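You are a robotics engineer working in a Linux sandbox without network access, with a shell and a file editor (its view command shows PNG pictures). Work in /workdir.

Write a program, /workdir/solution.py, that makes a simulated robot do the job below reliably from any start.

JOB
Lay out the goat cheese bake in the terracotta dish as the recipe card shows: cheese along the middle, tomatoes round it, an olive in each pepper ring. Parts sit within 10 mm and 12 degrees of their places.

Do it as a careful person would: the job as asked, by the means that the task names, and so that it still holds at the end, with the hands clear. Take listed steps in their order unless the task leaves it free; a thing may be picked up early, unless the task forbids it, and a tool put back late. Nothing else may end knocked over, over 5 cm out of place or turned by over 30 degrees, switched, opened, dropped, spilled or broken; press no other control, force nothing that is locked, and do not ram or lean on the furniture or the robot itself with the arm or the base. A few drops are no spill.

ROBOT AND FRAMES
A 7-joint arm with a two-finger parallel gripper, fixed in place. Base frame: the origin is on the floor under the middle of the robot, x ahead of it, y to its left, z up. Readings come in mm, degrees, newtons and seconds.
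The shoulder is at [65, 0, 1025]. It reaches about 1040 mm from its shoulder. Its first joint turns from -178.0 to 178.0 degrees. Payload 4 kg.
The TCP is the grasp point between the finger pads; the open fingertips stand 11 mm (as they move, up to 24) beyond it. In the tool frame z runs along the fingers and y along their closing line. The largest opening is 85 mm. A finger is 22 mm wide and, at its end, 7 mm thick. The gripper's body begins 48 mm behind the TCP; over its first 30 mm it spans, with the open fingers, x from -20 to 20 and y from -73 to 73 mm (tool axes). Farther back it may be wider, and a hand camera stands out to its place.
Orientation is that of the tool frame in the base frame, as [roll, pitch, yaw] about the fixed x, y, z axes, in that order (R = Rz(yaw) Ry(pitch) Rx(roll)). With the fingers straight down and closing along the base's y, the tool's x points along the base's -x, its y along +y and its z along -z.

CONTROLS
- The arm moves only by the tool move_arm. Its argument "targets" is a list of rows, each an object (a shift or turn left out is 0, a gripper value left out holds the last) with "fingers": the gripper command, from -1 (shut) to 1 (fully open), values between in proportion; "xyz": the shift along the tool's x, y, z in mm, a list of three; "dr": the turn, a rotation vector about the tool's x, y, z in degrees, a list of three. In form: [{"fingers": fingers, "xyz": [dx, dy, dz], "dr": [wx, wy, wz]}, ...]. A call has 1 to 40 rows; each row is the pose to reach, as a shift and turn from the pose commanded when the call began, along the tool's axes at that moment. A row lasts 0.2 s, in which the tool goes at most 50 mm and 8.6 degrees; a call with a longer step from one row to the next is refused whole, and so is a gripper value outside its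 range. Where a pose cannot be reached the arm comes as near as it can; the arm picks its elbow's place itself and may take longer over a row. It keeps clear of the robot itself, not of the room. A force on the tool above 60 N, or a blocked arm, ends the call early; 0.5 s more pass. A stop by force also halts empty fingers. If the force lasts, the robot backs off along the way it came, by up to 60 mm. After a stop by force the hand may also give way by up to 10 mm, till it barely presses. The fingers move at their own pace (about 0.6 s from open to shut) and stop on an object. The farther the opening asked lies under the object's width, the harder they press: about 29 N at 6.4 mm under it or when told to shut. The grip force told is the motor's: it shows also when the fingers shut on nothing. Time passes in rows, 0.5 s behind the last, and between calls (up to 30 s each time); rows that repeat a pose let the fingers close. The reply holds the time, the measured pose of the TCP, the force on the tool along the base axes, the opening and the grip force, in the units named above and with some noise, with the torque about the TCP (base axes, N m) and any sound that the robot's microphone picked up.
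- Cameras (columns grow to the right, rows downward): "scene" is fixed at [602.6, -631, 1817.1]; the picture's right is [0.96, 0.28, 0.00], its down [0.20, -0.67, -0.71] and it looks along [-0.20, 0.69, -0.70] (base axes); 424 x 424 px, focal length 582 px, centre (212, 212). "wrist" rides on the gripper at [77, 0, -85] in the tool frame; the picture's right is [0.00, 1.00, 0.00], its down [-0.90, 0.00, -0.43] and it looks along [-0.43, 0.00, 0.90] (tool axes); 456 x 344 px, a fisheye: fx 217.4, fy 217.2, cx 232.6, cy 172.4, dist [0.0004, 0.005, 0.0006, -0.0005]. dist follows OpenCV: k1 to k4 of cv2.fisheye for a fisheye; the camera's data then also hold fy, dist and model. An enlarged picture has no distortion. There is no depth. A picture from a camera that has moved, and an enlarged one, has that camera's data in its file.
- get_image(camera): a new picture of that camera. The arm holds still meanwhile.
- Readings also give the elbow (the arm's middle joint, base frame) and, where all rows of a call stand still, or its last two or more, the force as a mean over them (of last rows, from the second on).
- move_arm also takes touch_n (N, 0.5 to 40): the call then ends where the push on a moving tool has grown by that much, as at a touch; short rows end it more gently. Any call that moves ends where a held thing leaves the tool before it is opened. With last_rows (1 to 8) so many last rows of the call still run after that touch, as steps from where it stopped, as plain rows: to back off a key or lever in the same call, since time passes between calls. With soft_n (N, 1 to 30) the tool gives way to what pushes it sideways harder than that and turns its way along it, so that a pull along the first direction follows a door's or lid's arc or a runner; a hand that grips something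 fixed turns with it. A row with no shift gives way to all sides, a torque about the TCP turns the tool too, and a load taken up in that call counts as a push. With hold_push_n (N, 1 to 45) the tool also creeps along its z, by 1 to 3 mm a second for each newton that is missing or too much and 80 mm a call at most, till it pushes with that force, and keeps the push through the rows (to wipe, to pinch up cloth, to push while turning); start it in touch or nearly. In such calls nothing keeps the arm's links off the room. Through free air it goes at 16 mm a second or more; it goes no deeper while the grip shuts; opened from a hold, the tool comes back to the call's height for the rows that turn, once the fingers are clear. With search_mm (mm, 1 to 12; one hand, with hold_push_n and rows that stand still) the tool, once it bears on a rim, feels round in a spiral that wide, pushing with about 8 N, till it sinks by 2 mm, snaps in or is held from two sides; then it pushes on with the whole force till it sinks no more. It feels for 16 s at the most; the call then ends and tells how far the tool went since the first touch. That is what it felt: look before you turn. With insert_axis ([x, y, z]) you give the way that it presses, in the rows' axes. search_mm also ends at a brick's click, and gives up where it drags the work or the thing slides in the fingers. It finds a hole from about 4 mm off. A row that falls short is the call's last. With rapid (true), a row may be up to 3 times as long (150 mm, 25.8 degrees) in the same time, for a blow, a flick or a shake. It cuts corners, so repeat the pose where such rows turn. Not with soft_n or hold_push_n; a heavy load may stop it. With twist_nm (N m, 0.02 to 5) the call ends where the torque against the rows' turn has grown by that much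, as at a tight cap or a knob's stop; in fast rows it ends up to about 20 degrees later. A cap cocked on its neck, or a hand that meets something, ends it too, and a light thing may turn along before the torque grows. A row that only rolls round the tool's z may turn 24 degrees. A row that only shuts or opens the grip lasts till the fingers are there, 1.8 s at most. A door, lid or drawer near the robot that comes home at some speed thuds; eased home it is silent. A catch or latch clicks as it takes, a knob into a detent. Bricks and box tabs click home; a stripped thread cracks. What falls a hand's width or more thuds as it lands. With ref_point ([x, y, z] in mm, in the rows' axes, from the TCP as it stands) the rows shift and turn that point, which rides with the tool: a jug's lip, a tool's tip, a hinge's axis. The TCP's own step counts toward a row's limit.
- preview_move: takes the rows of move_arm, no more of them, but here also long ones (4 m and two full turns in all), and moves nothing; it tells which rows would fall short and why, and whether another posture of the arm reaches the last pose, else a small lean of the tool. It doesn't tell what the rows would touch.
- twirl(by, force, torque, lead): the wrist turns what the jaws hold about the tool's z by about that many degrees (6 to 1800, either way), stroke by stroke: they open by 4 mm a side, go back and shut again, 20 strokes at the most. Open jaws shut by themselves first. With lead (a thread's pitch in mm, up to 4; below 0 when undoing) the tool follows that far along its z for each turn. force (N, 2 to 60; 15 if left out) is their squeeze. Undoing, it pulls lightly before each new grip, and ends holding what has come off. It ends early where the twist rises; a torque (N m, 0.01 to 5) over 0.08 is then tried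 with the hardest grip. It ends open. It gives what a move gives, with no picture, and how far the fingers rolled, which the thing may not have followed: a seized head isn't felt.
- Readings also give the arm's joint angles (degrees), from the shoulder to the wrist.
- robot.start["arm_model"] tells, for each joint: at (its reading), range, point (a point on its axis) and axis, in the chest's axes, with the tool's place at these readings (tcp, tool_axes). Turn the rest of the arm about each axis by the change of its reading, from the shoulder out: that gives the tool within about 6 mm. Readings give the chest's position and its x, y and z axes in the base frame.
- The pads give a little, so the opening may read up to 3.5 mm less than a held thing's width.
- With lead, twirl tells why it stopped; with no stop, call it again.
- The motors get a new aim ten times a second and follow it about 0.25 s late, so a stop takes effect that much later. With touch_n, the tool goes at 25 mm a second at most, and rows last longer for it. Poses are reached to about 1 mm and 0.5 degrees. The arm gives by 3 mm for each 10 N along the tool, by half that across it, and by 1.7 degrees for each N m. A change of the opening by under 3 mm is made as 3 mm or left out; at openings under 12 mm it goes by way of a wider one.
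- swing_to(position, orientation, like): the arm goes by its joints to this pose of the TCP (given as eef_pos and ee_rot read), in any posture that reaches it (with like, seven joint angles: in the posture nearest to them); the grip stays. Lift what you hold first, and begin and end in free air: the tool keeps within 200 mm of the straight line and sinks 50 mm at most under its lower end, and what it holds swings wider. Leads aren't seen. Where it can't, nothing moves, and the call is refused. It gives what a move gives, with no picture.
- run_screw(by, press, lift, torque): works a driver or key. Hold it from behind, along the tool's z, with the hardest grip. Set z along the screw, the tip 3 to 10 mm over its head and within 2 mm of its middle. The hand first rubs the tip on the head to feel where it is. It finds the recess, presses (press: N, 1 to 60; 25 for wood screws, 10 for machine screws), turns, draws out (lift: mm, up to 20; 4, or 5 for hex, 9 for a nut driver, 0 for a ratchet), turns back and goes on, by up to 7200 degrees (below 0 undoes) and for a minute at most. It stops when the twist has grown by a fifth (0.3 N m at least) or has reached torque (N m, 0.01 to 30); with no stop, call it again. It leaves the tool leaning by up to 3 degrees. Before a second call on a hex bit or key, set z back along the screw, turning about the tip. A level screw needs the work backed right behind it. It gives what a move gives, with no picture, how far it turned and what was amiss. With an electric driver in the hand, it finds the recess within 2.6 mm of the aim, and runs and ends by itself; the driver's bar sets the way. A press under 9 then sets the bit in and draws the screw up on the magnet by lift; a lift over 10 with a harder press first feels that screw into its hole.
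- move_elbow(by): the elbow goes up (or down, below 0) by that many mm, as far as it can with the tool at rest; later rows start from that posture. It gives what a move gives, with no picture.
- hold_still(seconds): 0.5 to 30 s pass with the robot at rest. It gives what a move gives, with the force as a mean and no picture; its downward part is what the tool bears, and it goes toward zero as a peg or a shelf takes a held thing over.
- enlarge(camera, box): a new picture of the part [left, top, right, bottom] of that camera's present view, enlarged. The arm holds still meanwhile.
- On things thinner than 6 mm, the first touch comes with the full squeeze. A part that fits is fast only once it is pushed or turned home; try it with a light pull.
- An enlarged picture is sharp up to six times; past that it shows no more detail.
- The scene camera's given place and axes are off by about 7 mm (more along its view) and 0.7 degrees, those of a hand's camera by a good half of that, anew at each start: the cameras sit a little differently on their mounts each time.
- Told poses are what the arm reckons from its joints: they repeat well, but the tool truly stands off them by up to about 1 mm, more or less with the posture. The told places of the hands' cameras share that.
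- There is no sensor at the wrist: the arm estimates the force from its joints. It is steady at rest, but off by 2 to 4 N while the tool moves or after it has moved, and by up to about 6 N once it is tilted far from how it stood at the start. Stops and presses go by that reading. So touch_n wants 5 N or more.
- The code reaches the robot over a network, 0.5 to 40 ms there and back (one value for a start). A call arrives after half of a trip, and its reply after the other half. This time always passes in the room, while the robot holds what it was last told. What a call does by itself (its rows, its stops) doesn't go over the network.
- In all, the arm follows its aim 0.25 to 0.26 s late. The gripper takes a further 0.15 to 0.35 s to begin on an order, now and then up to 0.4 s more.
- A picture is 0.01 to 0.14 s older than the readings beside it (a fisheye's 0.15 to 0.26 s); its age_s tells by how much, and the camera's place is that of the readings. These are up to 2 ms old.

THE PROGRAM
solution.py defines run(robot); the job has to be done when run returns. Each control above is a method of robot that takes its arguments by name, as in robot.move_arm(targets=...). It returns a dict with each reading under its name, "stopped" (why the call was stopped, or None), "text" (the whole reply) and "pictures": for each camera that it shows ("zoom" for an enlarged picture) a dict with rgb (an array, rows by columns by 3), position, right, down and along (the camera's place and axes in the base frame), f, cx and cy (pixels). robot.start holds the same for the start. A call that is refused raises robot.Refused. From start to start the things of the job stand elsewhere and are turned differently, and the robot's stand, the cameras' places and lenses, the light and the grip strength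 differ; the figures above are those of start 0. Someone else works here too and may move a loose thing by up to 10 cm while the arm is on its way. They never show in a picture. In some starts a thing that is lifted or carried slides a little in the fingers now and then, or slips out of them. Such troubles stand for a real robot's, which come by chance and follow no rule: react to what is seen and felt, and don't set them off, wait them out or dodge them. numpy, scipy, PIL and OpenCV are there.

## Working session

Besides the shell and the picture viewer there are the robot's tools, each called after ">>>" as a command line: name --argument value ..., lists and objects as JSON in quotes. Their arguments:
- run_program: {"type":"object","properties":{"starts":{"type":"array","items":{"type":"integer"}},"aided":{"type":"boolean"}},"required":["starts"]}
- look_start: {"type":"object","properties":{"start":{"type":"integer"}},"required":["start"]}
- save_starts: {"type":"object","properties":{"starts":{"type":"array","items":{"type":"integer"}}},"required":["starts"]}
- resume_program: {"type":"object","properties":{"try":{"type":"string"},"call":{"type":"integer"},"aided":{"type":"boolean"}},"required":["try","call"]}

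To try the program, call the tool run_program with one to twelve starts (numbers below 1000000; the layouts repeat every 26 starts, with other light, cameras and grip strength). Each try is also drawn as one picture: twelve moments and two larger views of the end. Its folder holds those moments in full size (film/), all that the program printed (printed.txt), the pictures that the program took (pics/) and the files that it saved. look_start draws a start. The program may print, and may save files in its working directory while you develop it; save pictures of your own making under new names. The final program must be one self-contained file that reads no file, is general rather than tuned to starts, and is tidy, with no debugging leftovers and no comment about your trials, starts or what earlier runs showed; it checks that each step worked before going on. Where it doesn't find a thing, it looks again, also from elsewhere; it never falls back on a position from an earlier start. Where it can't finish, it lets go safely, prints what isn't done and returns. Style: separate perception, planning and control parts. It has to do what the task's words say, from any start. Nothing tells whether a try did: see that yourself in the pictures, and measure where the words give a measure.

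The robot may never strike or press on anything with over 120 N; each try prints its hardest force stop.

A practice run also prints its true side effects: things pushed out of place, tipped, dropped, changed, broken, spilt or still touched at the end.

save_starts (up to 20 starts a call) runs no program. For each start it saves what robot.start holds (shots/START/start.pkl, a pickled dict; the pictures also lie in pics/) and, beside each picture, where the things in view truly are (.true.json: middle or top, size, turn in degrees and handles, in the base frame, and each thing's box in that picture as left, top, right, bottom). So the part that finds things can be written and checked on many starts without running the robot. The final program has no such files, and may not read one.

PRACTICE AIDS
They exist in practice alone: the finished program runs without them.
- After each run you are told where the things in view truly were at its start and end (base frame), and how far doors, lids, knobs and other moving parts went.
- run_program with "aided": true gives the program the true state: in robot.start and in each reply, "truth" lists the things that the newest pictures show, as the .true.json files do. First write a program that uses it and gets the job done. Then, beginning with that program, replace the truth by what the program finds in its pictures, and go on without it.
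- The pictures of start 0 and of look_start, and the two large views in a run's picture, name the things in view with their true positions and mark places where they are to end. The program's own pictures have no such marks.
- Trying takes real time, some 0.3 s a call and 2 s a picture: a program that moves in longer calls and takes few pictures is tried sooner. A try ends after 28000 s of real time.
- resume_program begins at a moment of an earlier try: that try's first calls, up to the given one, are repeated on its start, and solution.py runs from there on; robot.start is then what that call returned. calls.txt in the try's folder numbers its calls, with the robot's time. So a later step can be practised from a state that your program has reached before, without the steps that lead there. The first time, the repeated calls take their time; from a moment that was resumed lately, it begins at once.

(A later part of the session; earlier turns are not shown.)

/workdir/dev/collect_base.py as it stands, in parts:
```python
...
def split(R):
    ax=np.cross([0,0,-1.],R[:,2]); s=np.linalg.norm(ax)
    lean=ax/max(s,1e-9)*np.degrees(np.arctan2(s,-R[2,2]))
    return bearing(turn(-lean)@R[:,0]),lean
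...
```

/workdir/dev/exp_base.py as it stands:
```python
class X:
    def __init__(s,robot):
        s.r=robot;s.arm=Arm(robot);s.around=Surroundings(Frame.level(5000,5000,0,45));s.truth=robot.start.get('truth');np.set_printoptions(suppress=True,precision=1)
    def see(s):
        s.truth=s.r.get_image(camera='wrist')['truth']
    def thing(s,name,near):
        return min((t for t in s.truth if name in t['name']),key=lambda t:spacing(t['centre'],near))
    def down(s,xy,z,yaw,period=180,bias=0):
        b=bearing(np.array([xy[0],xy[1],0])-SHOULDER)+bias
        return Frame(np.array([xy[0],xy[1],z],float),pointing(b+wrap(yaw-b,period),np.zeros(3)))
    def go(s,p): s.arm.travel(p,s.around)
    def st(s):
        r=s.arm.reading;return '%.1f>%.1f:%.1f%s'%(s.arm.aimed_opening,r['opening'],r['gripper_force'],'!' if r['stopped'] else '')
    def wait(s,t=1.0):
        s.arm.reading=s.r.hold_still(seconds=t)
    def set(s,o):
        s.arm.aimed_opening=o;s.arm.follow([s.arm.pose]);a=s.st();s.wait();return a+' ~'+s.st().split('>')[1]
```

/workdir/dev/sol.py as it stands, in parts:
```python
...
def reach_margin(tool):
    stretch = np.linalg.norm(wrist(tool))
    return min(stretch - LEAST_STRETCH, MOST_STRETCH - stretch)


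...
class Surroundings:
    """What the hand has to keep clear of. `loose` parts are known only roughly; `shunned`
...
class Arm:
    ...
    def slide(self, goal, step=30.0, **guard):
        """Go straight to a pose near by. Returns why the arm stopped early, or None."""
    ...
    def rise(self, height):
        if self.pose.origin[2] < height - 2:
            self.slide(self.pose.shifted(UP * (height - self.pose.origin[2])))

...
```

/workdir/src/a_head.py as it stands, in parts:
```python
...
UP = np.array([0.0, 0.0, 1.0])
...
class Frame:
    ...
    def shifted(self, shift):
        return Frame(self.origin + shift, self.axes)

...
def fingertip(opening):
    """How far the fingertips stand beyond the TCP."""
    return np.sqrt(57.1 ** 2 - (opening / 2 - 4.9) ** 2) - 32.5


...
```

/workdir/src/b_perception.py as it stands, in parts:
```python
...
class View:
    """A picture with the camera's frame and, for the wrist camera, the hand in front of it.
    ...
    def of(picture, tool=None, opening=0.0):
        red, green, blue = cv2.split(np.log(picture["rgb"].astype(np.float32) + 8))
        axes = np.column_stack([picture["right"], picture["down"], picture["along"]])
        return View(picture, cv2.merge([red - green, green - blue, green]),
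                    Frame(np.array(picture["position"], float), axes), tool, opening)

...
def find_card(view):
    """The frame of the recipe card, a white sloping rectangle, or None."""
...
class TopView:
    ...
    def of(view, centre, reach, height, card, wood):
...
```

```bash
cd /workdir && cat src/b_perception.py
```

```text
# ======================================================================================
# Perception: pictures
# ======================================================================================

@dataclass(frozen=True, eq=False)
class View:
    """A picture with the camera's frame and, for the wrist camera, the hand in front of it.

    Its tones are logarithmic, so that shade and exposure hardly change the first two:
    redness (R over G), yellowness (G over B) and lightness (G).
    """
    picture: dict
    tones: np.ndarray
    eye: Frame
    tool: Frame = None
    opening: float = 0.0

    @staticmethod
    def of(picture, tool=None, opening=0.0):
        red, green, blue = cv2.split(np.log(picture["rgb"].astype(np.float32) + 8))
        axes = np.column_stack([picture["right"], picture["down"], picture["along"]])
        return View(picture, cv2.merge([red - green, green - blue, green]),
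                    Frame(np.array(picture["position"], float), axes), tool, opening)

    def remounted(self, mount):
        return replace(self, eye=self.eye @ mount)

    def project(self, points):
        lens, local = self.picture, self.eye.inner(points)
        aside = np.linalg.norm(local[..., :2], axis=-1, keepdims=True) + 1e-9
        angle = np.arctan2(aside, local[..., 2:])
        if lens.get("model") == "fisheye":
            radius = angle * np.polyval([*lens["dist"][::-1], 1], angle ** 2)
        else:
            radius = np.tan(np.minimum(angle, 1.5))
        focal = [lens["f"], lens.get("fy", lens["f"])]
        return local[..., :2] / aside * radius * focal + [lens["cx"], lens["cy"]]

    def pixels_per_mm(self, point):
        return self.picture["f"] / np.linalg.norm(point - self.eye.origin)

    def shows(self, points):
        """Whether these points are in the picture and not behind the hand."""
        pixels = self.project(points)
        shown = np.all((pixels > 3) & (pixels < np.array(self.tones.shape[1::-1]) - 4), -1)
        if self.tool is None:
            return shown
        shown &= unit(self.eye.inner(points))[..., 2] > 0.55
        eye = self.tool.inner(self.eye.origin)
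        ray = self.tool.inner(points) - eye
        for face in (12, 0, -12):
            share = (face - eye[0]) / np.minimum(ray[..., 0], -1e-6)
            aside = np.abs(eye[1] + share * ray[..., 1]) - self.opening / 2
            behind = fingertip(self.opening) - eye[2] - share * ray[..., 2]
            on_finger = (behind > -3) & (aside > -2) & (aside < finger_thickness(behind + 6) + 6)
            shown &= ~((share < 1) & (on_finger | (behind > 48)))
        return shown


def sample(image, pixels):
    """The image's values at these pixels, given as an array of any shape by 2."""
    flat = pixels.reshape(-1, 2).astype(np.float32)
    rows = np.resize(flat, (len(flat) // 1024 + 1, 1024, 2))
    values = cv2.remap(image, rows, None, cv2.INTER_LINEAR, borderMode=cv2.BORDER_REPLICATE)
    values = values.reshape(-1, *image.shape[2:])[:len(flat)]
    return values.reshape(pixels.shape[:-1] + image.shape[2:])


def ramp(values, low, high):
    return np.clip((values - low) / (high - low), 0, 1).astype(np.float32)


def slopes(image, blur):
    """The image's gradient as complex numbers."""
    smooth = cv2.GaussianBlur(image, (0, 0), blur)
    return (cv2.Sobel(smooth, -1, 1, 0) + 1j * cv2.Sobel(smooth, -1, 0, 1)) / 8


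# ======================================================================================
# Perception: finding things roughly
# ======================================================================================

LEAST_LIKENESS = {CHEESE: 0.42, TOMATO: 0.45, RING: 0.25, OLIVE: 0.4}
SURE_LIKENESS = {CHEESE: 0.6, TOMATO: 0.7, RING: 0.5, OLIVE: 0.62}


def find_card(view):
    """The frame of the recipe card, a white sloping rectangle, or None."""
    white = view.picture["rgb"].min(2).astype(np.float32)
    white = np.minimum(white / np.percentile(white, 97), 1)

    def border(poses, inset):
        across = np.linspace(-1, 1, 9) * (CARD_WIDTH / 2 - 20)
        along = np.linspace(20, CARD_LENGTH - 20, 7)
        u, v = np.r_[grid(across, [inset, CARD_LENGTH - inset]),
                     grid(np.array([-1, 1]) * (CARD_WIDTH / 2 - inset), along)].T
        flat = poses[:, :1] + 1j * poses[:, 1:2] + np.exp(1j * np.radians(poses[:, 2:])) * (
            v * np.cos(CARD_SLOPE) + 1j * u)
        height = np.broadcast_to(TABLE_Z + 3 + v * np.sin(CARD_SLOPE), flat.shape)
        return np.stack([flat.real, flat.imag, height], -1)

    def best(poses, image, inset):
        inside, outside = (border(poses, side * inset) for side in (1, -1))
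        step = sample(image, view.project(inside)) - sample(image, view.project(outside))
        scores = (np.clip(step, -0.35, 0.35) * (view.shows(inside) & view.shows(outside))).mean(1)
        return poses[scores.argmax()], scores.max()

    poses = np.array([[*(SHOULDER + radius * heading(side))[:2], side + skew]
                      for radius in range(450, 1000, 20)
                      for side in np.arange(-105, 105, np.degrees(20 / radius))
                      for skew in range(-35, 36, 5)])
    blank = cv2.GaussianBlur(cv2.morphologyEx(white, cv2.MORPH_CLOSE, np.ones((7, 7))), (0, 0), 2)
    pose, score = best(poses, blank, 18)
    for inset, step in ((10, 4), (5, 1.5)):
        nearby = grid(*[np.arange(-6, 7)] * 3) * [step, step, step / 4]
        pose, score = best(pose + nearby, white, inset)
    return Frame.level(pose[0], pose[1], TABLE_Z + 3, pose[2]) if score > 0.1 else None


def wood_tone(view, card):
    """The table's colour, taken in front of the card. Other colours are judged against it."""
    points = card.outer(grid(np.arange(-120, -10, 5), np.arange(-450, 450, 5), [0]))
    tones = sample(view.tones, view.project(points[view.shows(points)]))
    return (np.median(tones, 0) * [1, 1, 0]).astype(np.float32)


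@dataclass(frozen=True, eq=False)
class TopView:
    """A square of the table, redrawn from one picture as if seen from straight above."""
    CELL = 2.0
    points: np.ndarray
    tones: np.ndarray
    shown: np.ndarray

    @staticmethod
    def of(view, centre, reach, height, card, wood):
        steps = np.arange(-reach, reach + 1, TopView.CELL)
        x, y = np.meshgrid(centre[0] + steps, centre[1] + steps)
        points = np.stack([x, y, np.full_like(x, height)], -1)
        shown = view.shows(points)
        for share in (0, 0.15, 0.3, 0.45):
            shown &= card_distance(card, points + share * (view.eye.origin - points)) > 8
        blur = max(0.3, 0.5 * TopView.CELL * view.pixels_per_mm(centre))
        tones = sample(cv2.GaussianBlur(view.tones, (0, 0), blur), view.project(points))
        return TopView(points, tones - wood, shown)

    @staticmethod
    def band(inner, outer):
        reach = int(outer / TopView.CELL)
        y, x = np.mgrid[-reach:reach + 1, -reach:reach + 1] * TopView.CELL
        return (np.hypot(x, y) >= inner) & (np.hypot(x, y) <= outer), x + 1j * y

    def mean(self, image, inner, outer):
        """The image's mean between two distances from each cell."""
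        band, _ = self.band(inner, outer)
        return cv2.filter2D(image.astype(np.float32), -1, band / band.sum())

    def morph(self, image, operation, radius):
        return cv2.morphologyEx(image.astype(np.float32), operation,
                                self.band(0, radius)[0].astype(np.uint8))

    def roundness(self, radius):
        """How well the edges round each cell follow a circle of this radius."""
        square = (slopes(self.tones, 0.7) ** 2).sum(-1)
        edges = square / (np.abs(square) + 0.012 ** 2) * self.shown
        band, offset = self.band(radius - 2.5, radius + 2.5)
        circle = band * np.exp(2j * np.angle(offset)) / band.sum()
        return cv2.filter2D(edges.real, -1, circle.real) + cv2.filter2D(edges.imag, -1, circle.imag)

    def likeness(self, kind):
        """How much each cell looks like the middle of such a part, up to about 1."""
        red, yellow, light = cv2.split(self.tones)
        green = ramp(yellow - red, 0.08, 0.22) * ramp(light, 3.0, 3.5) * self.shown
        no_ring = ramp(-self.mean(green, 10, 22), -0.25, -0.1)
        if kind == CHEESE:
            white = ramp(-red - yellow, 0.06, 0.18) * ramp(light, 4.2, 4.5)
            return self.roundness(24) * ramp(self.mean(white, 0, 19), 0.1, 0.5) * no_ring
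        if kind == RING:
            return 1.5 * (self.mean(green, 13, 22) - self.mean(green, 27, 33)
                          - 0.5 * self.mean(green, 0, 6))
        if kind == TOMATO:
            usual = cv2.medianBlur((255 * ramp(red, 0, 2.55)).astype(np.uint8), 55) / 100
            ripe = ramp(red - usual, 0.15, 0.5) * ramp(red - yellow, 0.15, 0.35) * self.shown
            return self.mean(ripe, 0, 17) - self.mean(ripe, 36, 42)
        dark = ramp(self.morph(light + 0.5 * yellow, cv2.MORPH_BLACKHAT, 16), 0.2, 0.7)
        streak = cv2.dilate(self.mean(dark, 0, 4), self.band(17, 20)[0].astype(np.uint8))
        return ((self.mean(dark, 0, 7) - 0.5 * self.mean(dark, 14, 19) - 0.5 * streak) * no_ring
                * ramp(-self.mean(red + yellow, 0, 6), -0.35, -0.1)
                * ramp(self.mean(light, 16, 26), 4.0, 4.5))

    def patches(self, mask, radius):
        """The outlines of the mask's patches, without anything thinner than two radii."""
        solid = self.morph(ndimage.binary_fill_holes(mask), cv2.MORPH_OPEN, radius)
        contours, _ = cv2.findContours(solid.astype(np.uint8), cv2.RETR_EXTERNAL, cv2.CHAIN_APPROX_NONE)
        return [self.points[cells[:, 0, 1], cells[:, 0, 0], :2].astype(np.float32)
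                for cells in contours if len(cells) > 20]


def blend(views, measure, centre, reach, height, card, wood):
    """The mean over the views of a measure of their top views; steep views count most."""
    total = weights = 0
    for view in views:
        top = TopView.of(view, centre, reach, height, card, wood)
        weight = ramp(top.mean(top.shown, 0, 16), 0.7, 1) * unit(view.eye.origin - top.points)[..., 2] ** 6
        total, weights = total + weight * measure(top), weights + weight
    return top, total / (weights + 0.04)


def find_parts(views, kind, centre, reach, card, wood):
    """Likely places of such parts round a centre, the likeliest first."""
    middle = TABLE_Z + 6 + SIZE[kind][2] / 2
    top, scores = blend(views, lambda top: top.morph(top.likeness(kind), cv2.MORPH_DILATE, 3),
                        centre, reach, middle + (8 if kind == CHEESE else 0), card, wood)
    scores = cv2.GaussianBlur(scores, (0, 0), 1.5)
    peaks = (scores == ndimage.maximum_filter(scores, 17)) & (scores > LEAST_LIKENESS[kind])
    parts = [Part(kind, Frame.level(*point[:2], middle, 0), score)
             for point, score in zip(top.points[peaks], scores[peaks])]
    return sorted(parts, key=lambda part: -part.score)


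def find_dish(view, centre, card, wood):
    """The frame of the dish, a large red oval, or None. The frame lies on the table."""
    top = TopView.of(view, centre, 450, RIM_Z, card, wood)
    for patch in top.patches(top.shown & (top.tones @ [1, -0.5, 0] > 0.16), 40):
        (x, y), (width, length), angle = cv2.fitEllipse(cv2.convexHull(patch))
        if np.abs(np.array([length, width]) / 2 - DISH_RADII).max() < 30:
            return Frame.level(x, y, TABLE_Z, angle + 90)
    return None


def find_board(views, centre, card, wood):
    """The frame of the cutting board, a rectangle paler than the table, or None."""
    top, pale = blend(views, lambda top: ramp(top.tones @ [-1, -1, 0], 0, 0.45),
                      centre, 700, BOARD_Z, card, wood)
    pale, points = pale[::2, ::2].astype(np.float32), top.points[::2, ::2]
    cells = grid(*[np.arange(-52, 53)] * 2, [0])[:, [1, 0, 2]] * 2 * TopView.CELL
    best, board = 0.25, None
    for yaw in range(0, 180, 3):
        outside = (np.abs(cells @ turn(UP * yaw))[:, :2] - BOARD_SIZE / 2).max(1).reshape(105, 105)
        border = -np.sign(outside) * (np.abs(outside) < 14)
        scores = cv2.filter2D(pale, -1, 2 * border / np.abs(border).sum())
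        if scores.max() > best:
            best, board = scores.max(), Frame.level(*points.reshape(-1, 3)[scores.argmax()], yaw)
    return board
```

```bash
cd /workdir && cat src/c_fitting.py; cat dev/tr.py dev/holds.py dev/pic.py dev/S.py; ls runs | tail -20
```

```text
# ======================================================================================
# Perception: fitting outlines
# ======================================================================================

DISH, BOARD = "dish", "board"
ANGLES = np.linspace(0, 2 * np.pi, 48, endpoint=False)
SPOKES = np.column_stack([np.cos(ANGLES), np.sin(ANGLES), 0 * ANGLES])
BUMPS = 7
LEVEL = 9.0

# What is greater inside a thing than outside, as weights of the tones; None for any change.
INSIDE = {CHEESE: None, RING: None, TOMATO: (1, 0, -0.5), OLIVE: (-0.5, -0.5, -1),
          DISH: (1, 0, 0), BOARD: (-1, -1, 0.5)}
FAINT_EDGE = {CHEESE: 0.008, RING: 0.04, TOMATO: 0.04, OLIVE: 0.05, DISH: 0.02, BOARD: 0.03}
ANY_CHANGE = np.array([1.5, 1.5, 1.0], np.float32)


def skin(kind, left, right):
    """Points on the skin of an oblong part. `left` and `right` give how far it reaches to
    either side, at even steps round its outline from the front end to the back."""
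    length, width, height = SIZE[kind]
    steps, round_about = grid(np.linspace(0, np.pi, 61), ANGLES).T
    left, right = (CubicSpline(np.linspace(0, np.pi, len(side) + 2), [0, *side, 0])(steps)
                   for side in (left, right))
    girth = (left + right) / 2
    return np.column_stack([length / 2 * np.cos(steps),
                            (left - right) / 2 + girth * np.cos(round_about),
                            girth * height / width * np.sin(round_about)])


SKINS = {TOMATO: skin(TOMATO, [6.4, 16.6, 18.3, 19, 17.5, 13.9, 8.4], [8.1, 14.9, 18.5, 19, 16.2, 13.2, 8.4]),
         OLIVE: skin(OLIVE, [4.5, 7.7, 8.8, 7.7, 4.5], [4.5, 7.7, 8.8, 7.7, 4.5])}

# The edges of the round parts: radius, height, +1 for an outer edge or -1 for a hole, and
# between which slopes of the view onto the wall there (above 0 from outside) they show.
CIRCLES = {CHEESE: [(23.6, 8.5, 1, -9, 0), (22.4, 10, 1, 0, 9), (23.6, -8.5, 1, 0.1, 9)],
           RING: [(19.4, 5.0, 1, -9, 9), (15.1, 5.0, -1, -9, 9)]}


def outline(kind, eye):
    """The edges of a part that show from `eye`: points and their anticlockwise tangents,
    all in the part's own frame."""
    if kind in SKINS:
        toward = unit(eye)
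        side = unit(np.cross(toward, [0.6, 0.8, 0.01]))
        outward = SPOKES[:, :2] @ np.array([side, np.cross(toward, side)])
        seen = SKINS[kind] / (np.linalg.norm(eye) - SKINS[kind] @ toward)[:, None]
        return SKINS[kind][(seen @ outward.T).argmax(0)], np.cross(toward, outward)
    points, tangents = [], []
    for radius, height, sense, low, high in CIRCLES[kind]:
        slope = (SPOKES @ eye - radius) / abs(eye[2])
        spokes = SPOKES[(slope > low) & (slope <= high)]
        points.append(radius * spokes + height * UP)
        tangents.append(sense * np.cross(UP, spokes))
    return np.concatenate(points), np.concatenate(tangents)


def bumped(points, bumps):
    """The points of a round part, moved in or out by its small unevenness."""
    angle = np.arctan2(points[:, 1], points[:, 0])
    waves = [np.ones_like(angle)] + [wave(k * angle) for k in (2, 3, 4) for wave in (np.cos, np.sin)]
    return points + unit(points * [1, 1, 0]) * (bumps @ waves)[:, None]


def outward_in(view, points, tangents):
    """The pixels of edge points, and the direction out of the thing at each."""
    pixels = view.project(points)
    along = unit(view.project(points + tangents) - pixels)
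    return pixels, along[:, ::-1] * [-1, 1]


@dataclass(frozen=True, eq=False)
class Edges:
    """Where a view shows an edge near each of some expected points, and how clearly."""
    view: View
    pixels: np.ndarray
    outward: np.ndarray
    weights: np.ndarray
    shown: np.ndarray
    scale: float

    @staticmethod
    def near(view, kind, points, tangents, reach):
        pixels, outward = outward_in(view, points, tangents)
        scale = view.pixels_per_mm(points.mean(0))
        steps = int(2 * reach * scale) + 7
        offsets = np.arange(-steps, steps + 1) / 2
        line = pixels[:, None] + outward[:, None] * offsets[:, None]
        along = outward[:, None, ::-1] * [1, -1]
        profile = np.mean([sample(view.tones, line + shift * along) for shift in range(-3, 4)], 0)
        drop = -2 * ndimage.gaussian_filter1d(profile, 2, axis=1, order=1)
        strength = (np.linalg.norm(drop * ANY_CHANGE, axis=-1) if INSIDE[kind] is None
                    else np.maximum(drop @ INSIDE[kind], 0))
        clarity = strength ** 2 / (strength ** 2 + FAINT_EDGE[kind] ** 2)
        peak = strength == ndimage.maximum_filter1d(strength, 7, axis=1)
        within = np.abs(offsets) <= reach * scale + 0.5
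        merit = peak * within * clarity * strength ** 0.3 * np.exp(-(offsets / (reach * scale + 1)) ** 2)
        if kind == DISH:  # the gloss on the rim makes a second edge, a little farther in
            merit *= np.exp(offsets / scale / 3.5)
        rows, best = np.arange(len(points)), merit.argmax(1).clip(1, 2 * steps - 1)
        before, at, after = (strength[rows, best + k] for k in (-1, 0, 1))
        nudge = np.clip((after - before) / (2 * at - before - after + 1e-9) / 4, -0.25, 0.25)
        shown = view.shows(points)
        return Edges(view, pixels + outward * (offsets[best] + nudge)[:, None], outward,
                     clarity[rows, best] * (merit.max(1) > 0) * shown, shown, scale)

    def misses(self, points, view=None):
        """How far these points lie outside the edges that were found, in mm."""
        pixels = (view or self.view).project(points)
        return ((pixels - self.pixels) * self.outward).sum(1) / self.scale


def settle(kind, views, shape, values, doubt, reaches, tolerance, aim=lambda view, values: view):
    """Change the values till the outline that they describe lies on the views' edges.

    shape(view, values) gives the outline as the view sees it now, as a function that
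    returns its points and tangents for any values. `doubt` is how far each value may
    well be off. Returns the values and the share of the outline that lies on edges.
    """
    first = values = np.array(values, float)
    for reach in reaches:
        drawn = [shape(view, values) for view in views]
        found = [Edges.near(aim(view, values), kind, *draw(values), reach)
                 for view, draw in zip(views, drawn)]
        weights = np.concatenate([edges.weights for edges in found])

        def misses(trial):
            return np.concatenate([edges.misses(draw(trial)[0], aim(view, trial))
                                   for view, draw, edges in zip(views, drawn, found)])

        for _ in range(3):
            now = misses(values)
            change = np.column_stack([misses(values + step) - now for step in np.diag(doubt) / 100]) * 100
            trust = weights / (1 + (now / max(tolerance, reach / 3)) ** 2) ** 2 / tolerance ** 2
            values = values - doubt * np.linalg.solve(
                change.T * trust @ change + np.eye(len(values)),
                change.T * trust @ now + (values - first) / doubt)
    shown = sum(edges.shown.sum() for edges in found)
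    support = weights @ np.exp(-(misses(values) / (2 * tolerance)) ** 2)
    return values, support / max(shown, len(weights) / 2)


def edge_field(view, kind):
    """For each pixel the direction out of the thing, if an edge of it runs near by."""
    faint = FAINT_EDGE[kind]
    if INSIDE[kind] is None:
        square = (slopes(view.tones * ANY_CHANGE, 1.5) ** 2).sum(-1)
        edges = square / (np.abs(square) + faint ** 2)
    else:
        drop = -slopes(view.tones @ np.float32(INSIDE[kind]), 1.0)
        edges = drop * np.abs(drop) / (np.abs(drop) ** 2 + faint ** 2)
    return cv2.merge([edges.real.astype(np.float32), edges.imag.astype(np.float32)])


def likely_frames(views, kind, centre, turns, shifts, count):
    """The best few of all these turns and shifts of a part, judged by the views' edges."""
    scores = np.zeros((len(turns), len(shifts)))
    for view in views:
        edges = cv2.GaussianBlur(edge_field(view, kind), (0, 0), view.pixels_per_mm(centre))
        moves = view.project(centre + shifts) - view.project(centre)
        for row, axes in zip(scores, turns):
            frame = Frame(centre, axes)
            points, tangents = outline(kind, frame.inner(view.eye.origin))
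            pixels, outward = outward_in(view, frame.outer(points), tangents @ axes.T)
            wanted = (outward @ [1, 1j]) ** (2 if INSIDE[kind] is None else 1)
            wanted = np.column_stack([wanted.real, wanted.imag]) / len(points)
            row += sample(edges, pixels + moves[:, None]).reshape(len(shifts), -1) @ wanted.ravel()
    return [Frame(centre + shifts[scores[k].argmax()], turns[k])
            for k in np.argsort(-scores.max(1))[:count]]


def refine_part(views, kind, frame, shift_doubt, turn_doubt):
    """Fit a part that is nearly in this frame. The doubts go along the frame's axes."""
    def posed(values):
        return frame @ Frame(values[:3], turn(values[3:6]))

    def shape(view, values):
        points, tangents = outline(kind, posed(values).inner(view.eye.origin))

        def draw(trial):
            pose = posed(trial)
            body = bumped(points, trial[6:]) if kind in ROUND else points * (1 + trial[6] / SIZE[kind][1])
            return pose.outer(body), tangents @ pose.axes.T
        return draw

    doubt = np.r_[shift_doubt, turn_doubt, [0.2] + [0.7] * (BUMPS - 1) if kind in ROUND else 0.2]
    values, support = settle(kind, views, shape, 0 * doubt, doubt, (2.5, 2.5, 2, 1.5, 1), 0.4)
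    return Part(kind, posed(values), support)


def recheck_part(views, part):
    """Fit a part again that should still be as it was."""
    return refine_part(views, part.kind, part.frame, [3, 3, 0.5], [0.01, 0.01, 5 * (part.kind not in ROUND) + 0.01])


def measure_part(views, guess, rises=range(-9, 16, 3), may_lean=False):
    """Fit a part near a guess to close views from different sides.

    `rises` are the heights above the guess that are tried. Only round parts lean.
    """
    kind = guess.kind
    shifts = grid(np.arange(-14, 15, 2), np.arange(-14, 15, 2), rises)
    shift_doubt = [5, 5, 5 if len(rises) > 1 else 0.5]

    def fits(turns, turn_doubt):
        return [refine_part(views, kind, frame, shift_doubt, turn_doubt)
                for frame in likely_frames(views, kind, guess.centre, turns, shifts, 4)]

    if kind not in ROUND:
        found = fits([turn(UP * yaw) for yaw in range(0, SYMMETRY[kind], 15)], [0.01, 0.01, 10])
    else:
        found = fits([np.eye(3)], [0.01] * 3)
        if may_lean:
            found += fits([turn(tilt * heading(side)) for tilt, step in ((12, 45), (22, 30), (33, 24))
                           for side in range(0, 360, step)], [10, 10, 0.01])
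    return max(found, key=lambda part: part.score + 0.05 * (part.frame.tilt < LEVEL))


def rested(part, levels):
    """The part laid flat on the nearest of these levels, if it is close to lying so."""
    if part.frame.tilt > LEVEL:
        return part
    height = min(np.array(levels) + SIZE[part.kind][2] / 2, key=lambda z: abs(z - part.centre[2]))
    if abs(height - part.centre[2]) > 8:
        height = max(part.centre[2], TABLE_Z + SIZE[part.kind][2] / 2)
    return replace(part, frame=Frame.level(*part.centre[:2], height, part.frame.yaw))


def rim_shape(values):
    """The dish's outline for the values x, y and yaw."""
    dish = Frame.level(values[0], values[1], RIM_Z + 0.5, values[2])
    spokes = np.r_[SPOKES, SPOKES @ turn(UP * 180 / len(SPOKES))]
    radii = np.r_[DISH_RADII, 0]
    return dish.outer(spokes * radii), unit(np.cross(UP, spokes) * radii) @ dish.axes.T


def measure_dish(views, dish):
    """Fit the dish's rim. Returns its frame and how well the views bear it out."""
    values, support = settle(DISH, views, lambda *_: rim_shape, [*dish.origin[:2], dish.yaw],
                             np.array([10, 10, 5.0]), (8, 4, 2), 0.5)
    return Frame.level(values[0], values[1], TABLE_Z, values[2]), support


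def measure_mount(views, dish):
    """How the wrist camera sits off its told place, from views of the dish's rim."""
    def mount(values):
        return Frame(values[3:6], turn(values[6:]))

    values, support = settle(DISH, views, lambda *_: rim_shape, [*dish.origin[:2], dish.yaw] + [0] * 6,
                             np.array([20, 20, 5, 4, 4, 4, 0.5, 0.5, 0.5]), (12, 8, 5, 3, 2), 0.5,
                             lambda view, values: view.remounted(mount(values)))
    return mount(values), Frame.level(values[0], values[1], TABLE_Z, values[2]), support


def measure_board(views, board):
    """Fit the edges of the cutting board."""
    steps = np.linspace(-0.45, 0.45, 16)
    side = np.column_stack([0 * steps + 0.5, steps, 0 * steps])
    points = np.concatenate([side @ turn(UP * 90 * k).T for k in range(4)])
    tangents = np.repeat([heading(90 * k + 90) for k in range(4)], len(steps), 0)

    def draw(values):
        frame = Frame.level(values[0], values[1], BOARD_Z, values[2])
        return frame.outer(points * [*BOARD_SIZE, 0]), tangents @ frame.axes.T

    values, _ = settle(BOARD, views, lambda *_: draw, [*board.origin[:2], board.yaw],
                       np.array([10, 10, 3.0]), (10, 6, 3), 1.0)
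    return Frame.level(values[0], values[1], BOARD_Z, values[2])


import sys,re
d,a,b=sys.argv[1],float(sys.argv[2]),float(sys.argv[3])
for l in open(f'/workdir/runs/{d}/trace.txt'):
    t=float(l.split()[0])
    if a<=t<=b and not re.search(r'find_parts|recheck_part| pic ' if len(sys.argv)<5 else sys.argv[4],l):
        l=re.sub(r'F \[[^,]*, [^,]*, ([^\]]*)\]',r'Fz\1',l);l=re.sub(r' j7 \S+','',l);l=re.sub(r' +',' ',l).replace('move_arm','mv').replace('hold_still 0','hs').replace(', ',' ')
        print(l.rstrip()[:170])
import sys,re,numpy as np
for d in sys.argv[1:]:
    print('==',d);cur=None
    for l in open(f'/workdir/runs/{d}/trace.txt'):
        if 'FILL' in l: kind=l.split()[3]
        if 'plan_transfer w' in l: w=l.split()[3];cur=[];t=l.split()[0];nud='N' if 'NUDGE' in l else '';pl=re.search(r'pick tilt (\d+)',l)[1]
        m=re.search(r'#(\d+) (\w+) (\d+).*op ([\d.]+)/([\d.]+) g ([\d.]+)',l)
        if m and cur is not None:
            h=re.search(r'HELD \[(.*)\] yaw (\S+) tilt (\S+)',l)
            if h or 'left' in l: cur.append((m[1],m[4],m[5],m[6],h and np.array(h[1].split(),float).round().astype(int).tolist(),h and h[2],h and h[3],'left' in l))
        if ('RESULT' in l or 'TROUBLE' in l) and cur:
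            big=max(float(c[3]) for c in cur);H=[c for c in cur if c[4]]
            slid=len(H)>1 and (np.abs(np.subtract(H[0][4],H[-1][4])).max()>1.5 or abs(float(H[0][5])-float(H[-1][5]))>4)
            if big>8 or slid or any(c[7] for c in cur):
                s=[];last=None
                for c in cur:
                    k=(c[2],round(float(c[3])/2),str(c[4]),c[7])
                    if k!=last: s.append(f"#{c[0]} {c[1]}/{c[2]}:{c[3]}"+(f" {str(c[4]).replace(', ',',')}y{c[5]}t{c[6]}" if c[4] else '')+('!' if c[7] else ''))
                    last=k
                print(t,kind,w+nud,'p'+pl,' '.join(s[:1]+s[1:][-4:]))
            cur=None
import sys,pickle,numpy as np,cv2
sys.path.insert(0,'/workdir/dev')
from PIL import Image
d=sys.argv[1];L=pickle.load(open(f'/workdir/runs/{d}/log.pkl','rb'))
cols=int(sys.argv[2]);S=int(sys.argv[3]);idx=[]
for a in sys.argv[4:]:
    idx+= [int(a)] if a.isdigit() else [i for i,e in enumerate(L) if e['tag']==a]
rows=(len(idx)+cols-1)//cols
W=np.zeros((rows*S,cols*S,3),np.uint8)
for k,i in enumerate(idx):
    im=L[i]['cam']['rgb'];s=S/max(im.shape[:2]);im=cv2.resize(im,None,fx=s,fy=s,interpolation=cv2.INTER_AREA if s<1 else cv2.INTER_CUBIC)[:S,:S].copy()
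    cv2.putText(im,f"{i} {L[i]['tag']}",(3,14),0,.45,(255,255,0),1)
    W[k//cols*S:k//cols*S+im.shape[0],k%cols*S:k%cols*S+im.shape[1]]=im
Image.fromarray(W).save('/workdir/view/a.png')
import sys;sys.path.insert(0,'/workdir/dev')
import build,types,pickle,time
open('/workdir/dev/sol.py','w').write(build.source())
from sol import *
import sol
from data import logs
from show import tile
KIND={'goat cheese round':CHEESE,'plum tomato':TOMATO,'pepper ring':RING,'black olive':OLIVE}
def view(e):
    return View.of(e['cam'],Frame(np.array(e['p'],float),Rotation.from_euler('xyz',e['rot'],degrees=True).as_matrix()),e['op'])
def cardof(L):
    c=L[0]['card'];return Frame.level(c[0],c[1],743,np.degrees(c[2]))
def mount(x): return Frame(np.array(x[:3]),turn(x[3:6]))
np.set_printoptions(linewidth=200,suppress=True)
008_start18
008_start19
008_start9
009_start10
009_start14
009_start17
009_start20
009_start22
009_start25
009_start4
009_start5
010_start0
011_start0
012_start0
013_start0
013_start1
013_start15
013_start18
013_start3
013_start7
```

```bash
cd /workdir && cat > dev/spk.py <<'E'
import sys,re
for d in sys.argv[1:]:
    L=[]
    for l in open(f'/workdir/runs/{d}/trace.txt'):
        if 'FILL' in l: kind=l.split()[3]
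        m=re.search(r'^\s*([\d.]+)\s+#(\d+) (\w+) (\d+).*op ([\d.]+)/([\d.]+) g ([\d.]+)',l)
        if m: L.append((float(m[1]),int(m[2]),m[3],int(m[4]),float(m[5]),float(m[6]),float(m[7]),'left' in l,locals().get('kind')))
    for i in range(2,len(L)-1):
        a,b,c=L[i-1],L[i],L[i+1]
        if b[5]<a[5]-0.01 and b[3]==3 and b[2]=='move_arm':
            dt=b[0]-a[0]
            print(d[4:],b[8][:3],'#%d'%b[1],'from %.1f/%.1f:%.1f'%a[4:7],'step %.1f'%(a[5]-b[5]),'-> %.1f/%.1f:%.1f'%b[4:7],'~ %.1f:%.1f'%(c[4],c[6]),'dt %.1f'%dt,'!'*b[7],'SPIKE'*(max(b[6],c[6])>12))
E
python3 dev/spk.py 013_start0 013_start1 013_start3 013_start7 013_start15 013_start18 > /tmp/spk.txt; wc -l /tmp/spk.txt; grep -E 'SPIKE|!' /tmp/spk.txt | head -50; awk '{print $(NF)}' /tmp/spk.txt | sort | uniq -c
```

```text
444 /tmp/spk.txt
start0 oli #420 from 22.8/22.8:0.0 step 10.7 -> 12.8/12.1:2.8 ~ 12.8:2.2 dt 2.0 ! 
start0 oli #424 from 22.3/22.1:0.1 step 10.7 -> 10.8/11.4:0.1 ~ 10.8:0.1 dt 1.8 ! 
start0 oli #521 from 19.2/18.8:0.0 step 3.9 -> 18.8/14.9:0.0 ~ 14.8:0.1 dt 2.1 ! 
start3 tom #314 from 46.1/45.7:0.0 step 11.9 -> 35.3/33.8:3.6 ~ 34.9:2.6 dt 1.8 ! 
start3 oli #541 from 19.1/18.8:0.1 step 3.9 -> 14.8/14.9:0.0 ~ 14.8:0.7 dt 2.0 ! 
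start3 oli #583 from 19.1/18.8:0.0 step 3.9 -> 20.9/14.9:2.7 ~ 15.1:1.3 dt 1.8 ! 
start7 che #93 from 49.2/49.2:0.0 step 3.5 -> 47.6/45.7:16.7 ~ 47.6:8.1 dt 1.9  SPIKE
start7 tom #292 from 40.0/39.7:0.2 step 5.1 -> 34.7/34.6:0.4 ~ 34.7:0.1 dt 2.1 ! 
start7 oli #413 from 19.1/18.8:0.1 step 3.9 -> 16.8/14.9:2.1 ~ 15.2:0.1 dt 1.8 ! 
start7 oli #724 from 21.6/22.1:0.0 step 10.7 -> 12.9/11.4:10.6 ~ 11.5:38.9 dt 1.8 ! SPIKE
start7 oli #804 from 18.4/18.8:0.1 step 3.9 -> 13.6/14.9:32.1 ~ 15.6:0.7 dt 1.2  SPIKE
start7 oli #940 from 25.3/24.7:0.0 step 10.7 -> 22.3/14.0:0.1 ~ 14.7:1.8 dt 2.0 ! 
start15 che #68 from 49.2/49.2:0.0 step 3.5 -> 46.7/45.7:34.6 ~ 47.1:3.9 dt 1.9  SPIKE
start15 tom #238 from 64.4/64.2:0.1 step 5.1 -> 59.3/59.1:0.1 ~ 59.7:0.6 dt 1.8 ! 
start15 tom #270 from 40.1/39.7:0.0 step 5.1 -> 34.8/34.6:0.1 ~ 34.8:0.1 dt 2.1 ! 
start15 tom #278 from 44.5/44.0:0.0 step 11.9 -> 42.0/32.1:0.0 ~ 32.5:0.5 dt 2.0 ! 
start15 pep #423 from 50.7/50.5:0.1 step 11.4 -> 41.6/39.1:0.1 ~ 40.1:4.8 dt 1.6 ! 
start15 oli #739 from 22.8/23.1:0.1 step 10.7 -> 12.3/12.4:4.5 ~ 12.3:4.2 dt 1.3 ! 
start15 oli #797 from 22.8/23.2:0.1 step 10.7 -> 12.3/12.5:5.8 ~ 12.0:3.1 dt 1.8 ! 
start15 oli #995 from 26.4/27.0:0.1 step 10.7 -> 16.0/16.3:0.0 ~ 16.0:0.6 dt 2.0 ! 
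start18 tom #279 from 64.4/64.2:0.1 step 5.1 -> 59.5/59.1:0.1 ~ 60.5:3.5 dt 2.4 ! 
start18 oli #893 from 19.2/18.8:0.1 step 3.9 -> 15.0/14.9:0.0 ~ 15.0:0.5 dt 1.9 ! 
start18 oli #930 from 24.8/25.0:0.2 step 10.7 -> 16.1/14.3:3.6 ~ 16.1:3.2 dt 1.9 ! 
start18 oli #964 from 19.2/19.2:0.0 step 3.9 -> 16.4/15.3:1.3 ~ 16.4:1.3 dt 1.9 ! 
     20 !
     41 1.1
      6 1.2
     61 1.3
     12 1.4
    235 1.5
     27 1.6
     25 1.7
      3 1.8
      3 1.9
      1 2.0
      2 2.1
      1 2.2
      2 2.3
      1 2.8
      4 SPIKE
```

```bash
cd /workdir && cat dev/build.py && python3 - <<'E'
import json,glob
for s in (0,7,15):
    f=sorted(glob.glob(f'/workdir/shots/{s}/pics/*scene*.true.json'))[0]
    T=json.load(open(f));T=T if isinstance(T,list) else T.get('things',T)
    print(s,[(t['name'][:6],[round(v) for v in t.get('centre',t.get('top',[0]))]) for t in T])
print(T[0])
E
sed -n 1,12p runs/013_start7/calls.txt | cut -c1-200; grep -n '#29[0-5] ' runs/013_start7/trace.txt | cut -c1-250
```

```text
import glob,sys
def source(): return ''.join(open(f).read() for f in sorted(glob.glob('/workdir/src/*.py'))).rstrip('\n')+'\n'
if __name__=='__main__':
    s=source()
    for f in sys.argv[1:]: s+='\n\n'+open(f).read()
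    open('/workdir/solution.py','w').write(s)
0 [('terrac', [320, 467, 762]), ('plum t', [-31, 642, 760]), ('plum t', [33, 578, 760]), ('plum t', [30, 702, 760]), ('plum t', [93, 638, 760]), ('plum t', [90, 762, 760]), ('plum t', [153, 698, 760]), ('goat c', [662, 278, 750]), ('pepper', [656, 55, 745]), ('black ', [571, 33, 748]), ('goat c', [233, 198, 750]), ('pepper', [300, 151, 745]), ('black ', [403, 34, 748]), ('goat c', [450, 93, 762]), ('pepper', [400, 161, 757]), ('black ', [539, 345, 749])]
7 [('terrac', [337, 441, 762]), ('plum t', [9, 649, 760]), ('plum t', [64, 577, 760]), ('plum t', [77, 700, 760]), ('plum t', [132, 628, 760]), ('plum t', [145, 751, 760]), ('plum t', [199, 680, 760]), ('goat c', [430, 79, 750]), ('pepper', [467, 240, 757]), ('black ', [552, 25, 748]), ('goat c', [652, 321, 756]), ('pepper', [577, 113, 757]), ('black ', [670, 153, 749]), ('goat c', [585, 409, 750]), ('pepper', [663, 236, 757]), ('black ', [483, 344, 748])]
15 [('terrac', [410, 368, 762]), ('plum t', [94, 617, 760]), ('plum t', [146, 544, 760]), ('plum t', [164, 666, 760]), ('plum t', [216, 593, 760]), ('plum t', [233, 715, 760]), ('plum t', [285, 642, 760]), ('goat c', [359, 145, 750]), ('pepper', [655, 194, 757]), ('black ', [620, 150, 760]), ('goat c', [533, 94, 762]), ('pepper', [263, 211, 745]), ('black ', [430, 91, 748]), ('goat c', [740, 184, 750]), ('pepper', [666, -60, 757]), ('black ', [795, 2, 749])]
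{'name': 'terracotta dish', 'centre': [410.0, 368.0, 762.0], 'size': [341.0, 218.0, 43.0], 'yaw': -40.0, 'tilt': 0, 'foot_top_z': [740.0, 783.0], 'box': [143, 166, 254, 237]}
1 3.0 s move_arm
2 7.5 s move_arm
3 9.6 s move_arm
4 9.6 s get_image
5 14.3 s move_arm
6 15.4 s move_arm
7 15.4 s enlarge
8 18.3 s move_arm
9 18.3 s enlarge
10 21.0 s move_arm
11 21.0 s enlarge
12 23.7 s move_arm
502: 405.0   #290 move_arm 3  [200.3, 679.1, 779.5] F [-0.1, -0.4, -1.1] op 40.0/39.7 g 0.1 j7 -26.6  
503: 406.0   #291 hold_still 0  [200.3, 679.1, 779.5] F [-0.1, -0.5, -1.3] op 40.0/39.7 g 0.2 j7 -26.6  
504: 408.1   #292 move_arm 3  [200.3, 679.1, 779.6] F [-0.3, -0.4, -1.1] op 34.7/34.6 g 0.4 j7 -26.6 stopped in row 3: the held thing left the tool; the commande 
505: 409.1   #293 hold_still 0  [200.3, 679.1, 779.6] F [-0.3, -0.3, -1.3] op 34.7/34.6 g 0.1 j7 -26.6  
506: 410.4   #294 move_arm 3  [200.3, 679.1, 779.6] F [-0.1, -0.5, -1.1] op 45.5/45.0 g 0.0 j7 -26.6  
507: 411.4   #295 hold_still 0  [200.3, 679.1, 779.6] F [-0.2, -0.4, -1.3] op 45.5/45.0 g 0.1 j7 -26.6  
```

```bash
cd /workdir && cat > dev/exp2.py <<'E'
def run(robot):
    x=X(robot);arm=x.arm;arm.rise(1075)
    card=find_card(View.of(robot.start['pictures']['scene']));x.around=Surroundings(card)
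    T=robot.start['truth'];log=open('trace.txt','w')
    items=[t for t in T if 'tomato' in t['name']]+[t for t in T if 'olive' in t['name'] and t['centre'][2]<750]
    seed=int(T[0]['centre'][0])
    def rows(ops,move=0):
        t0=arm.reading['clock']
        arm.aimed_opening=ops[-1]
        arm.reading=r=robot.move_arm(targets=[{'fingers':o/42.5-1,'xyz':[move*((i+1)%2),0,0]} for i,o in enumerate(ops)])
        return r['clock']-t0,r['opening'],r['gripper_force'],bool(r['stopped']),r['text']
    for k,t in enumerate(items):
        w,sq,low=(38.5,4.2,9) if 'tomato' in t['name'] else (17.6,3.0,3)
        p=x.down(t['centre'],t['foot_top_z'][0]+low+fingertip(w),t['yaw'])
        if reach_margin(p)<0: continue
        arm.aimed_opening=w+16;x.go(p.shifted(UP*100));x.see();t=x.thing(t['name'],t['centre'])
        p=x.down(t['centre'],t['foot_top_z'][0]+low+fingertip(w),t['yaw']);x.go(p.shifted(UP*60));arm.slide(p,8)
        P=(k+seed)%6;aim=w-sq
        pre=[16,1.2,8,16,8,5][P];out=[];fs=[]
        for n in range(24):
            if P==1: rows([w+8]*3)
            rows([w+pre]*3);x.wait(.5)
            if P==2: r=rows([aim])
            elif P==3: r=rows(list(np.linspace(w+pre,aim,7)[1:]))
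            elif P==4: r=rows([aim]*4,0.3)
            else: r=rows([aim]*3)
            x.wait(.5);a=arm.reading;x.wait(.5);b=arm.reading
            s='%d:%.1fs %.1f:%.1f%s~%.1f:%.1f~%.1f:%.1f'%(n,*r[:3],'!'*r[3],a['opening'],a['gripper_force'],b['opening'],b['gripper_force'])
            print(t['name'],k,'P',P,s,r[4].replace('\n',' ')[:400] if r[3] else '',file=log,flush=True)
            fs.append(b['gripper_force'])
            if b['gripper_force']<1.2: break
        print(t['name'][-6:],'P%d'%P,'n',len(fs),'f',fs[0],max(fs),fs[-1],s if len(fs)<24 else '')
        rows([w+16]*3);arm.slide(p.shifted(UP*100),20)
E
python3 dev/build.py dev/exp_base.py dev/exp2.py
```

```text
(no output)
```

>>> run_program --starts '[0,7,15]' --aided true

```text
start 0: the program ran to its end; ended at 1168 s after 910 calls; force stops 0; side effects: bake tomato broken; picture: runs/014_start0/film.png
truly, at the start (base frame, mm): terracotta dish middle [320.0, 467.0, 762.0], turned -2.0 degrees; plum tomato middle [-31.0, 642.0, 760.0], turned 48.0 degrees; plum tomato middle [33.0, 578.0, 760.0], turned 54.0 degrees; plum tomato middle [30.0, 702.0, 760.0], turned 51.0 degrees; plum tomato middle [93.0, 638.0, 760.0], turned 38.0 degrees; plum tomato middle [90.0, 762.0, 760.0], turned 40.0 degrees; plum tomato middle [153.0, 698.0, 760.0], turned 54.0 degrees; goat cheese round middle [662.0, 278.0, 750.0], turned 77.0 degrees; pepper ring middle [656.0, 55.0, 745.0], turned 20.0 degrees; black olive middle [571.0, 33.0, 748.0], turned -62.0 degrees; goat cheese round middle [233.0, 198.0, 750.0], turned 47.0 degrees; pepper ring middle [300.0, 151.0, 745.0], turned -64.0 degrees; black olive middle [403.0, 34.0, 748.0], turned 169.0 degrees; goat cheese round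 middle [450.0, 93.0, 762.0], turned -122.0 degrees; pepper ring middle [400.0, 161.0, 757.0], turned -20.0 degrees; black olive middle [539.0, 345.0, 749.0], turned -11.0 degrees
truly, at the end (base frame, mm): terracotta dish middle [320.0, 467.0, 762.0], turned -2.0 degrees; plum tomato middle [33.0, 579.0, 760.0], turned 54.0 degrees; plum tomato middle [22.0, 692.0, 760.0], turned 50.0 degrees; plum tomato middle [94.0, 638.0, 760.0], turned 37.0 degrees; plum tomato middle [90.0, 762.0, 760.0], turned 40.0 degrees; plum tomato middle [154.0, 698.0, 760.0], turned 53.0 degrees; goat cheese round middle [662.0, 278.0, 750.0], turned 77.0 degrees; pepper ring middle [656.0, 55.0, 745.0], turned 20.0 degrees; black olive middle [571.0, 33.0, 748.0], turned -61.0 degrees; goat cheese round middle [233.0, 198.0, 750.0], turned 47.0 degrees; pepper ring middle [300.0, 151.0, 745.0], turned -64.0 degrees; black olive middle [404.0, 35.0, 748.0], turned 168.0 degrees; goat cheese round middle [456.0, 119.0, 762.0], turned -120.0 degrees; pepper ring middle [403.0, 186.0, 757.0], turned -18.0 degrees; black olive middle [563.0, 345.0, 748.0], turned -33.0 degrees; prep board middle [504.0, 204.0, 746.0], turned -43.0 degrees
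tomato P2 n 24 f 7.2 7.7 6.6 
tomato P3 n 24 f 6.4 7.2 6.5 
tomato P4 n 24 f 17.9 17.9 2.8 
tomato P5 n 24 f 6.8 7.7 5.7 
tomato P1 n 24 f 7.4 7.8 6.1 
 olive P2 n 2 f 4.1 4.1 0.5 1:1.1s 16.1:11.0~14.8:0.6~15.1:0.5
 olive P3 n 24 f 6.1 6.7 6.1 
 olive P4 n 21 f 5.0 5.0 0.2 20:1.7s 14.4:0.3~14.4:0.3~14.4:0.2

start 7: the program ran to its end; ended at 901 s after 724 calls; force stops 0; side effects: none; picture: runs/014_start7/film.png
truly, at the start (base frame, mm): terracotta dish middle [337.0, 441.0, 762.0], turned -123.0 degrees; plum tomato middle [9.0, 649.0, 760.0], turned 40.0 degrees; plum tomato middle [64.0, 577.0, 760.0], turned 47.0 degrees; plum tomato middle [77.0, 700.0, 760.0], turned 44.0 degrees; plum tomato middle [132.0, 628.0, 760.0], turned 30.0 degrees; plum tomato middle [145.0, 751.0, 760.0], turned 32.0 degrees; plum tomato middle [199.0, 680.0, 760.0], turned 46.0 degrees; goat cheese round middle [430.0, 79.0, 750.0], turned 87.0 degrees; pepper ring middle [467.0, 240.0, 757.0], turned 146.0 degrees; black olive middle [552.0, 25.0, 748.0], turned -32.0 degrees; goat cheese round middle [652.0, 321.0, 756.0], turned 129.0 degrees; pepper ring middle [577.0, 113.0, 757.0], turned 62.0 degrees; black olive middle [670.0, 153.0, 749.0], turned 8.0 degrees; goat cheese round middle [585.0, 409.0, 750.0], turned 14.0 degrees; pepper ring middle [663.0, 236.0, 757.0], turned -154.0 degrees; black olive middle [483.0, 344.0, 748.0], turned -73.0 degrees
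truly, at the end (base frame, mm): terracotta dish middle [337.0, 441.0, 762.0], turned -123.0 degrees; plum tomato middle [9.0, 650.0, 760.0], turned 39.0 degrees; plum tomato middle [64.0, 575.0, 760.0], turned 48.0 degrees; plum tomato middle [77.0, 636.0, 760.0], turned 26.0 degrees; plum tomato middle [133.0, 626.0, 760.0], turned 36.0 degrees; plum tomato middle [145.0, 752.0, 760.0], turned 32.0 degrees; plum tomato middle [199.0, 680.0, 760.0], turned 46.0 degrees; goat cheese round middle [430.0, 79.0, 750.0], turned 87.0 degrees; pepper ring middle [469.0, 236.0, 757.0], turned 146.0 degrees; goat cheese round middle [657.0, 326.0, 750.0], turned 133.0 degrees; pepper ring middle [579.0, 109.0, 757.0], turned 62.0 degrees; goat cheese round middle [585.0, 409.0, 750.0], turned 14.0 degrees; black olive middle [489.0, 346.0, 748.0], turned -72.0 degrees; prep board middle [540.0, 208.0, 746.0], turned -45.0 degrees; recipe card middle [615.0, 638.0, 873.0], turned -39.0 degrees
tomato P1 n 24 f 7.2 9.3 9.3 
tomato P2 n 24 f 5.4 9.7 8.4 
tomato P3 n 1 f 0.0 0.0 0.0 0:1.9s 34.7:0.0~34.7:0.1~34.7:0.0
tomato P4 n 24 f 8.7 9.7 6.8 
tomato P0 n 24 f 7.9 8.9 8.3 
 olive P1 n 24 f 9.0 9.7 9.5 
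 olive P2 n 2 f 1.2 1.2 0.2 1:1.1s 14.5:0.4~14.5:0.0~14.5:0.2
 olive P3 n 2 f 2.0 2.0 0.0 1:1.9s 14.5:0.1~14.5:0.0~14.5:0.0

start 15: the program ran to its end; ended at 181 s after 132 calls; force stops 0; side effects: bake tomato broken; bake tomato broken; bake tomato broken; bake tomato broken; bake tomato broken; picture: runs/014_start15/film.png
truly, at the start (base frame, mm): terracotta dish middle [410.0, 368.0, 762.0], turned -40.0 degrees; plum tomato middle [94.0, 617.0, 760.0], turned 38.0 degrees; plum tomato middle [146.0, 544.0, 760.0], turned 45.0 degrees; plum tomato middle [164.0, 666.0, 760.0], turned 42.0 degrees; plum tomato middle [216.0, 593.0, 760.0], turned 29.0 degrees; plum tomato middle [233.0, 715.0, 760.0], turned 30.0 degrees; plum tomato middle [285.0, 642.0, 760.0], turned 44.0 degrees; goat cheese round middle [359.0, 145.0, 750.0], turned -34.0 degrees; pepper ring middle [655.0, 194.0, 757.0], turned 106.0 degrees; black olive middle [620.0, 150.0, 760.0], turned -101.0 degrees; goat cheese round middle [533.0, 94.0, 762.0], turned -153.0 degrees; pepper ring middle [263.0, 211.0, 745.0], turned 123.0 degrees; black olive middle [430.0, 91.0, 748.0], turned 116.0 degrees; goat cheese round middle [740.0, 184.0, 750.0], turned 14.0 degrees; pepper ring middle [666.0, -60.0, 757.0], turned -160.0 degrees; black olive middle [795.0, 2.0, 749.0], turned 47.0 degrees
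truly, at the end (base frame, mm): terracotta dish middle [410.0, 368.0, 762.0], turned -40.0 degrees; plum tomato middle [94.0, 617.0, 760.0], turned 38.0 degrees; plum tomato middle [146.0, 544.0, 760.0], turned 45.0 degrees; plum tomato middle [164.0, 666.0, 760.0], turned 42.0 degrees; plum tomato middle [216.0, 592.0, 760.0], turned 29.0 degrees; plum tomato middle [233.0, 715.0, 760.0], turned 30.0 degrees; goat cheese round middle [359.0, 145.0, 750.0], turned -34.0 degrees; pepper ring middle [655.0, 194.0, 757.0], turned 106.0 degrees; black olive middle [620.0, 150.0, 760.0], turned -101.0 degrees; goat cheese round middle [533.0, 94.0, 762.0], turned -153.0 degrees; pepper ring middle [263.0, 211.0, 745.0], turned 123.0 degrees; black olive middle [472.0, 128.0, 748.0], turned 116.0 degrees; goat cheese round middle [740.0, 184.0, 750.0], turned 14.0 degrees; pepper ring middle [666.0, -60.0, 757.0], turned -160.0 degrees; black olive middle [795.0, 2.0, 749.0], turned 47.0 degrees; prep board middle [621.0, 32.0, 746.0], turned -52.0 degrees
tomato P2 n 6 f 6.6 8.3 0.1 5:1.8s 38.4:0.1!~34.4:0.1~34.4:0.1
tomato P3 n 1 f 0.5 0.5 0.5 0:3.4s 37.6:0.1!~34.8:1.0~34.8:0.5
tomato P4 n 1 f 0.8 0.8 0.8 0:2.4s 34.0:0.0!~34.4:0.2~34.4:0.8
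tomato P5 n 6 f 7.4 8.5 0.7 5:2.4s 36.9:0.1!~34.0:1.0~34.0:0.7
tomato P1 n 3 f 6.4 8.6 0.1 2:2.3s 34.4:0.1!~34.4:0.3~34.4:0.1
 olive P2 n 1 f 0.0 0.0 0.0 0:0.9s 14.4:0.0~14.4:0.0~14.4:0.0
```

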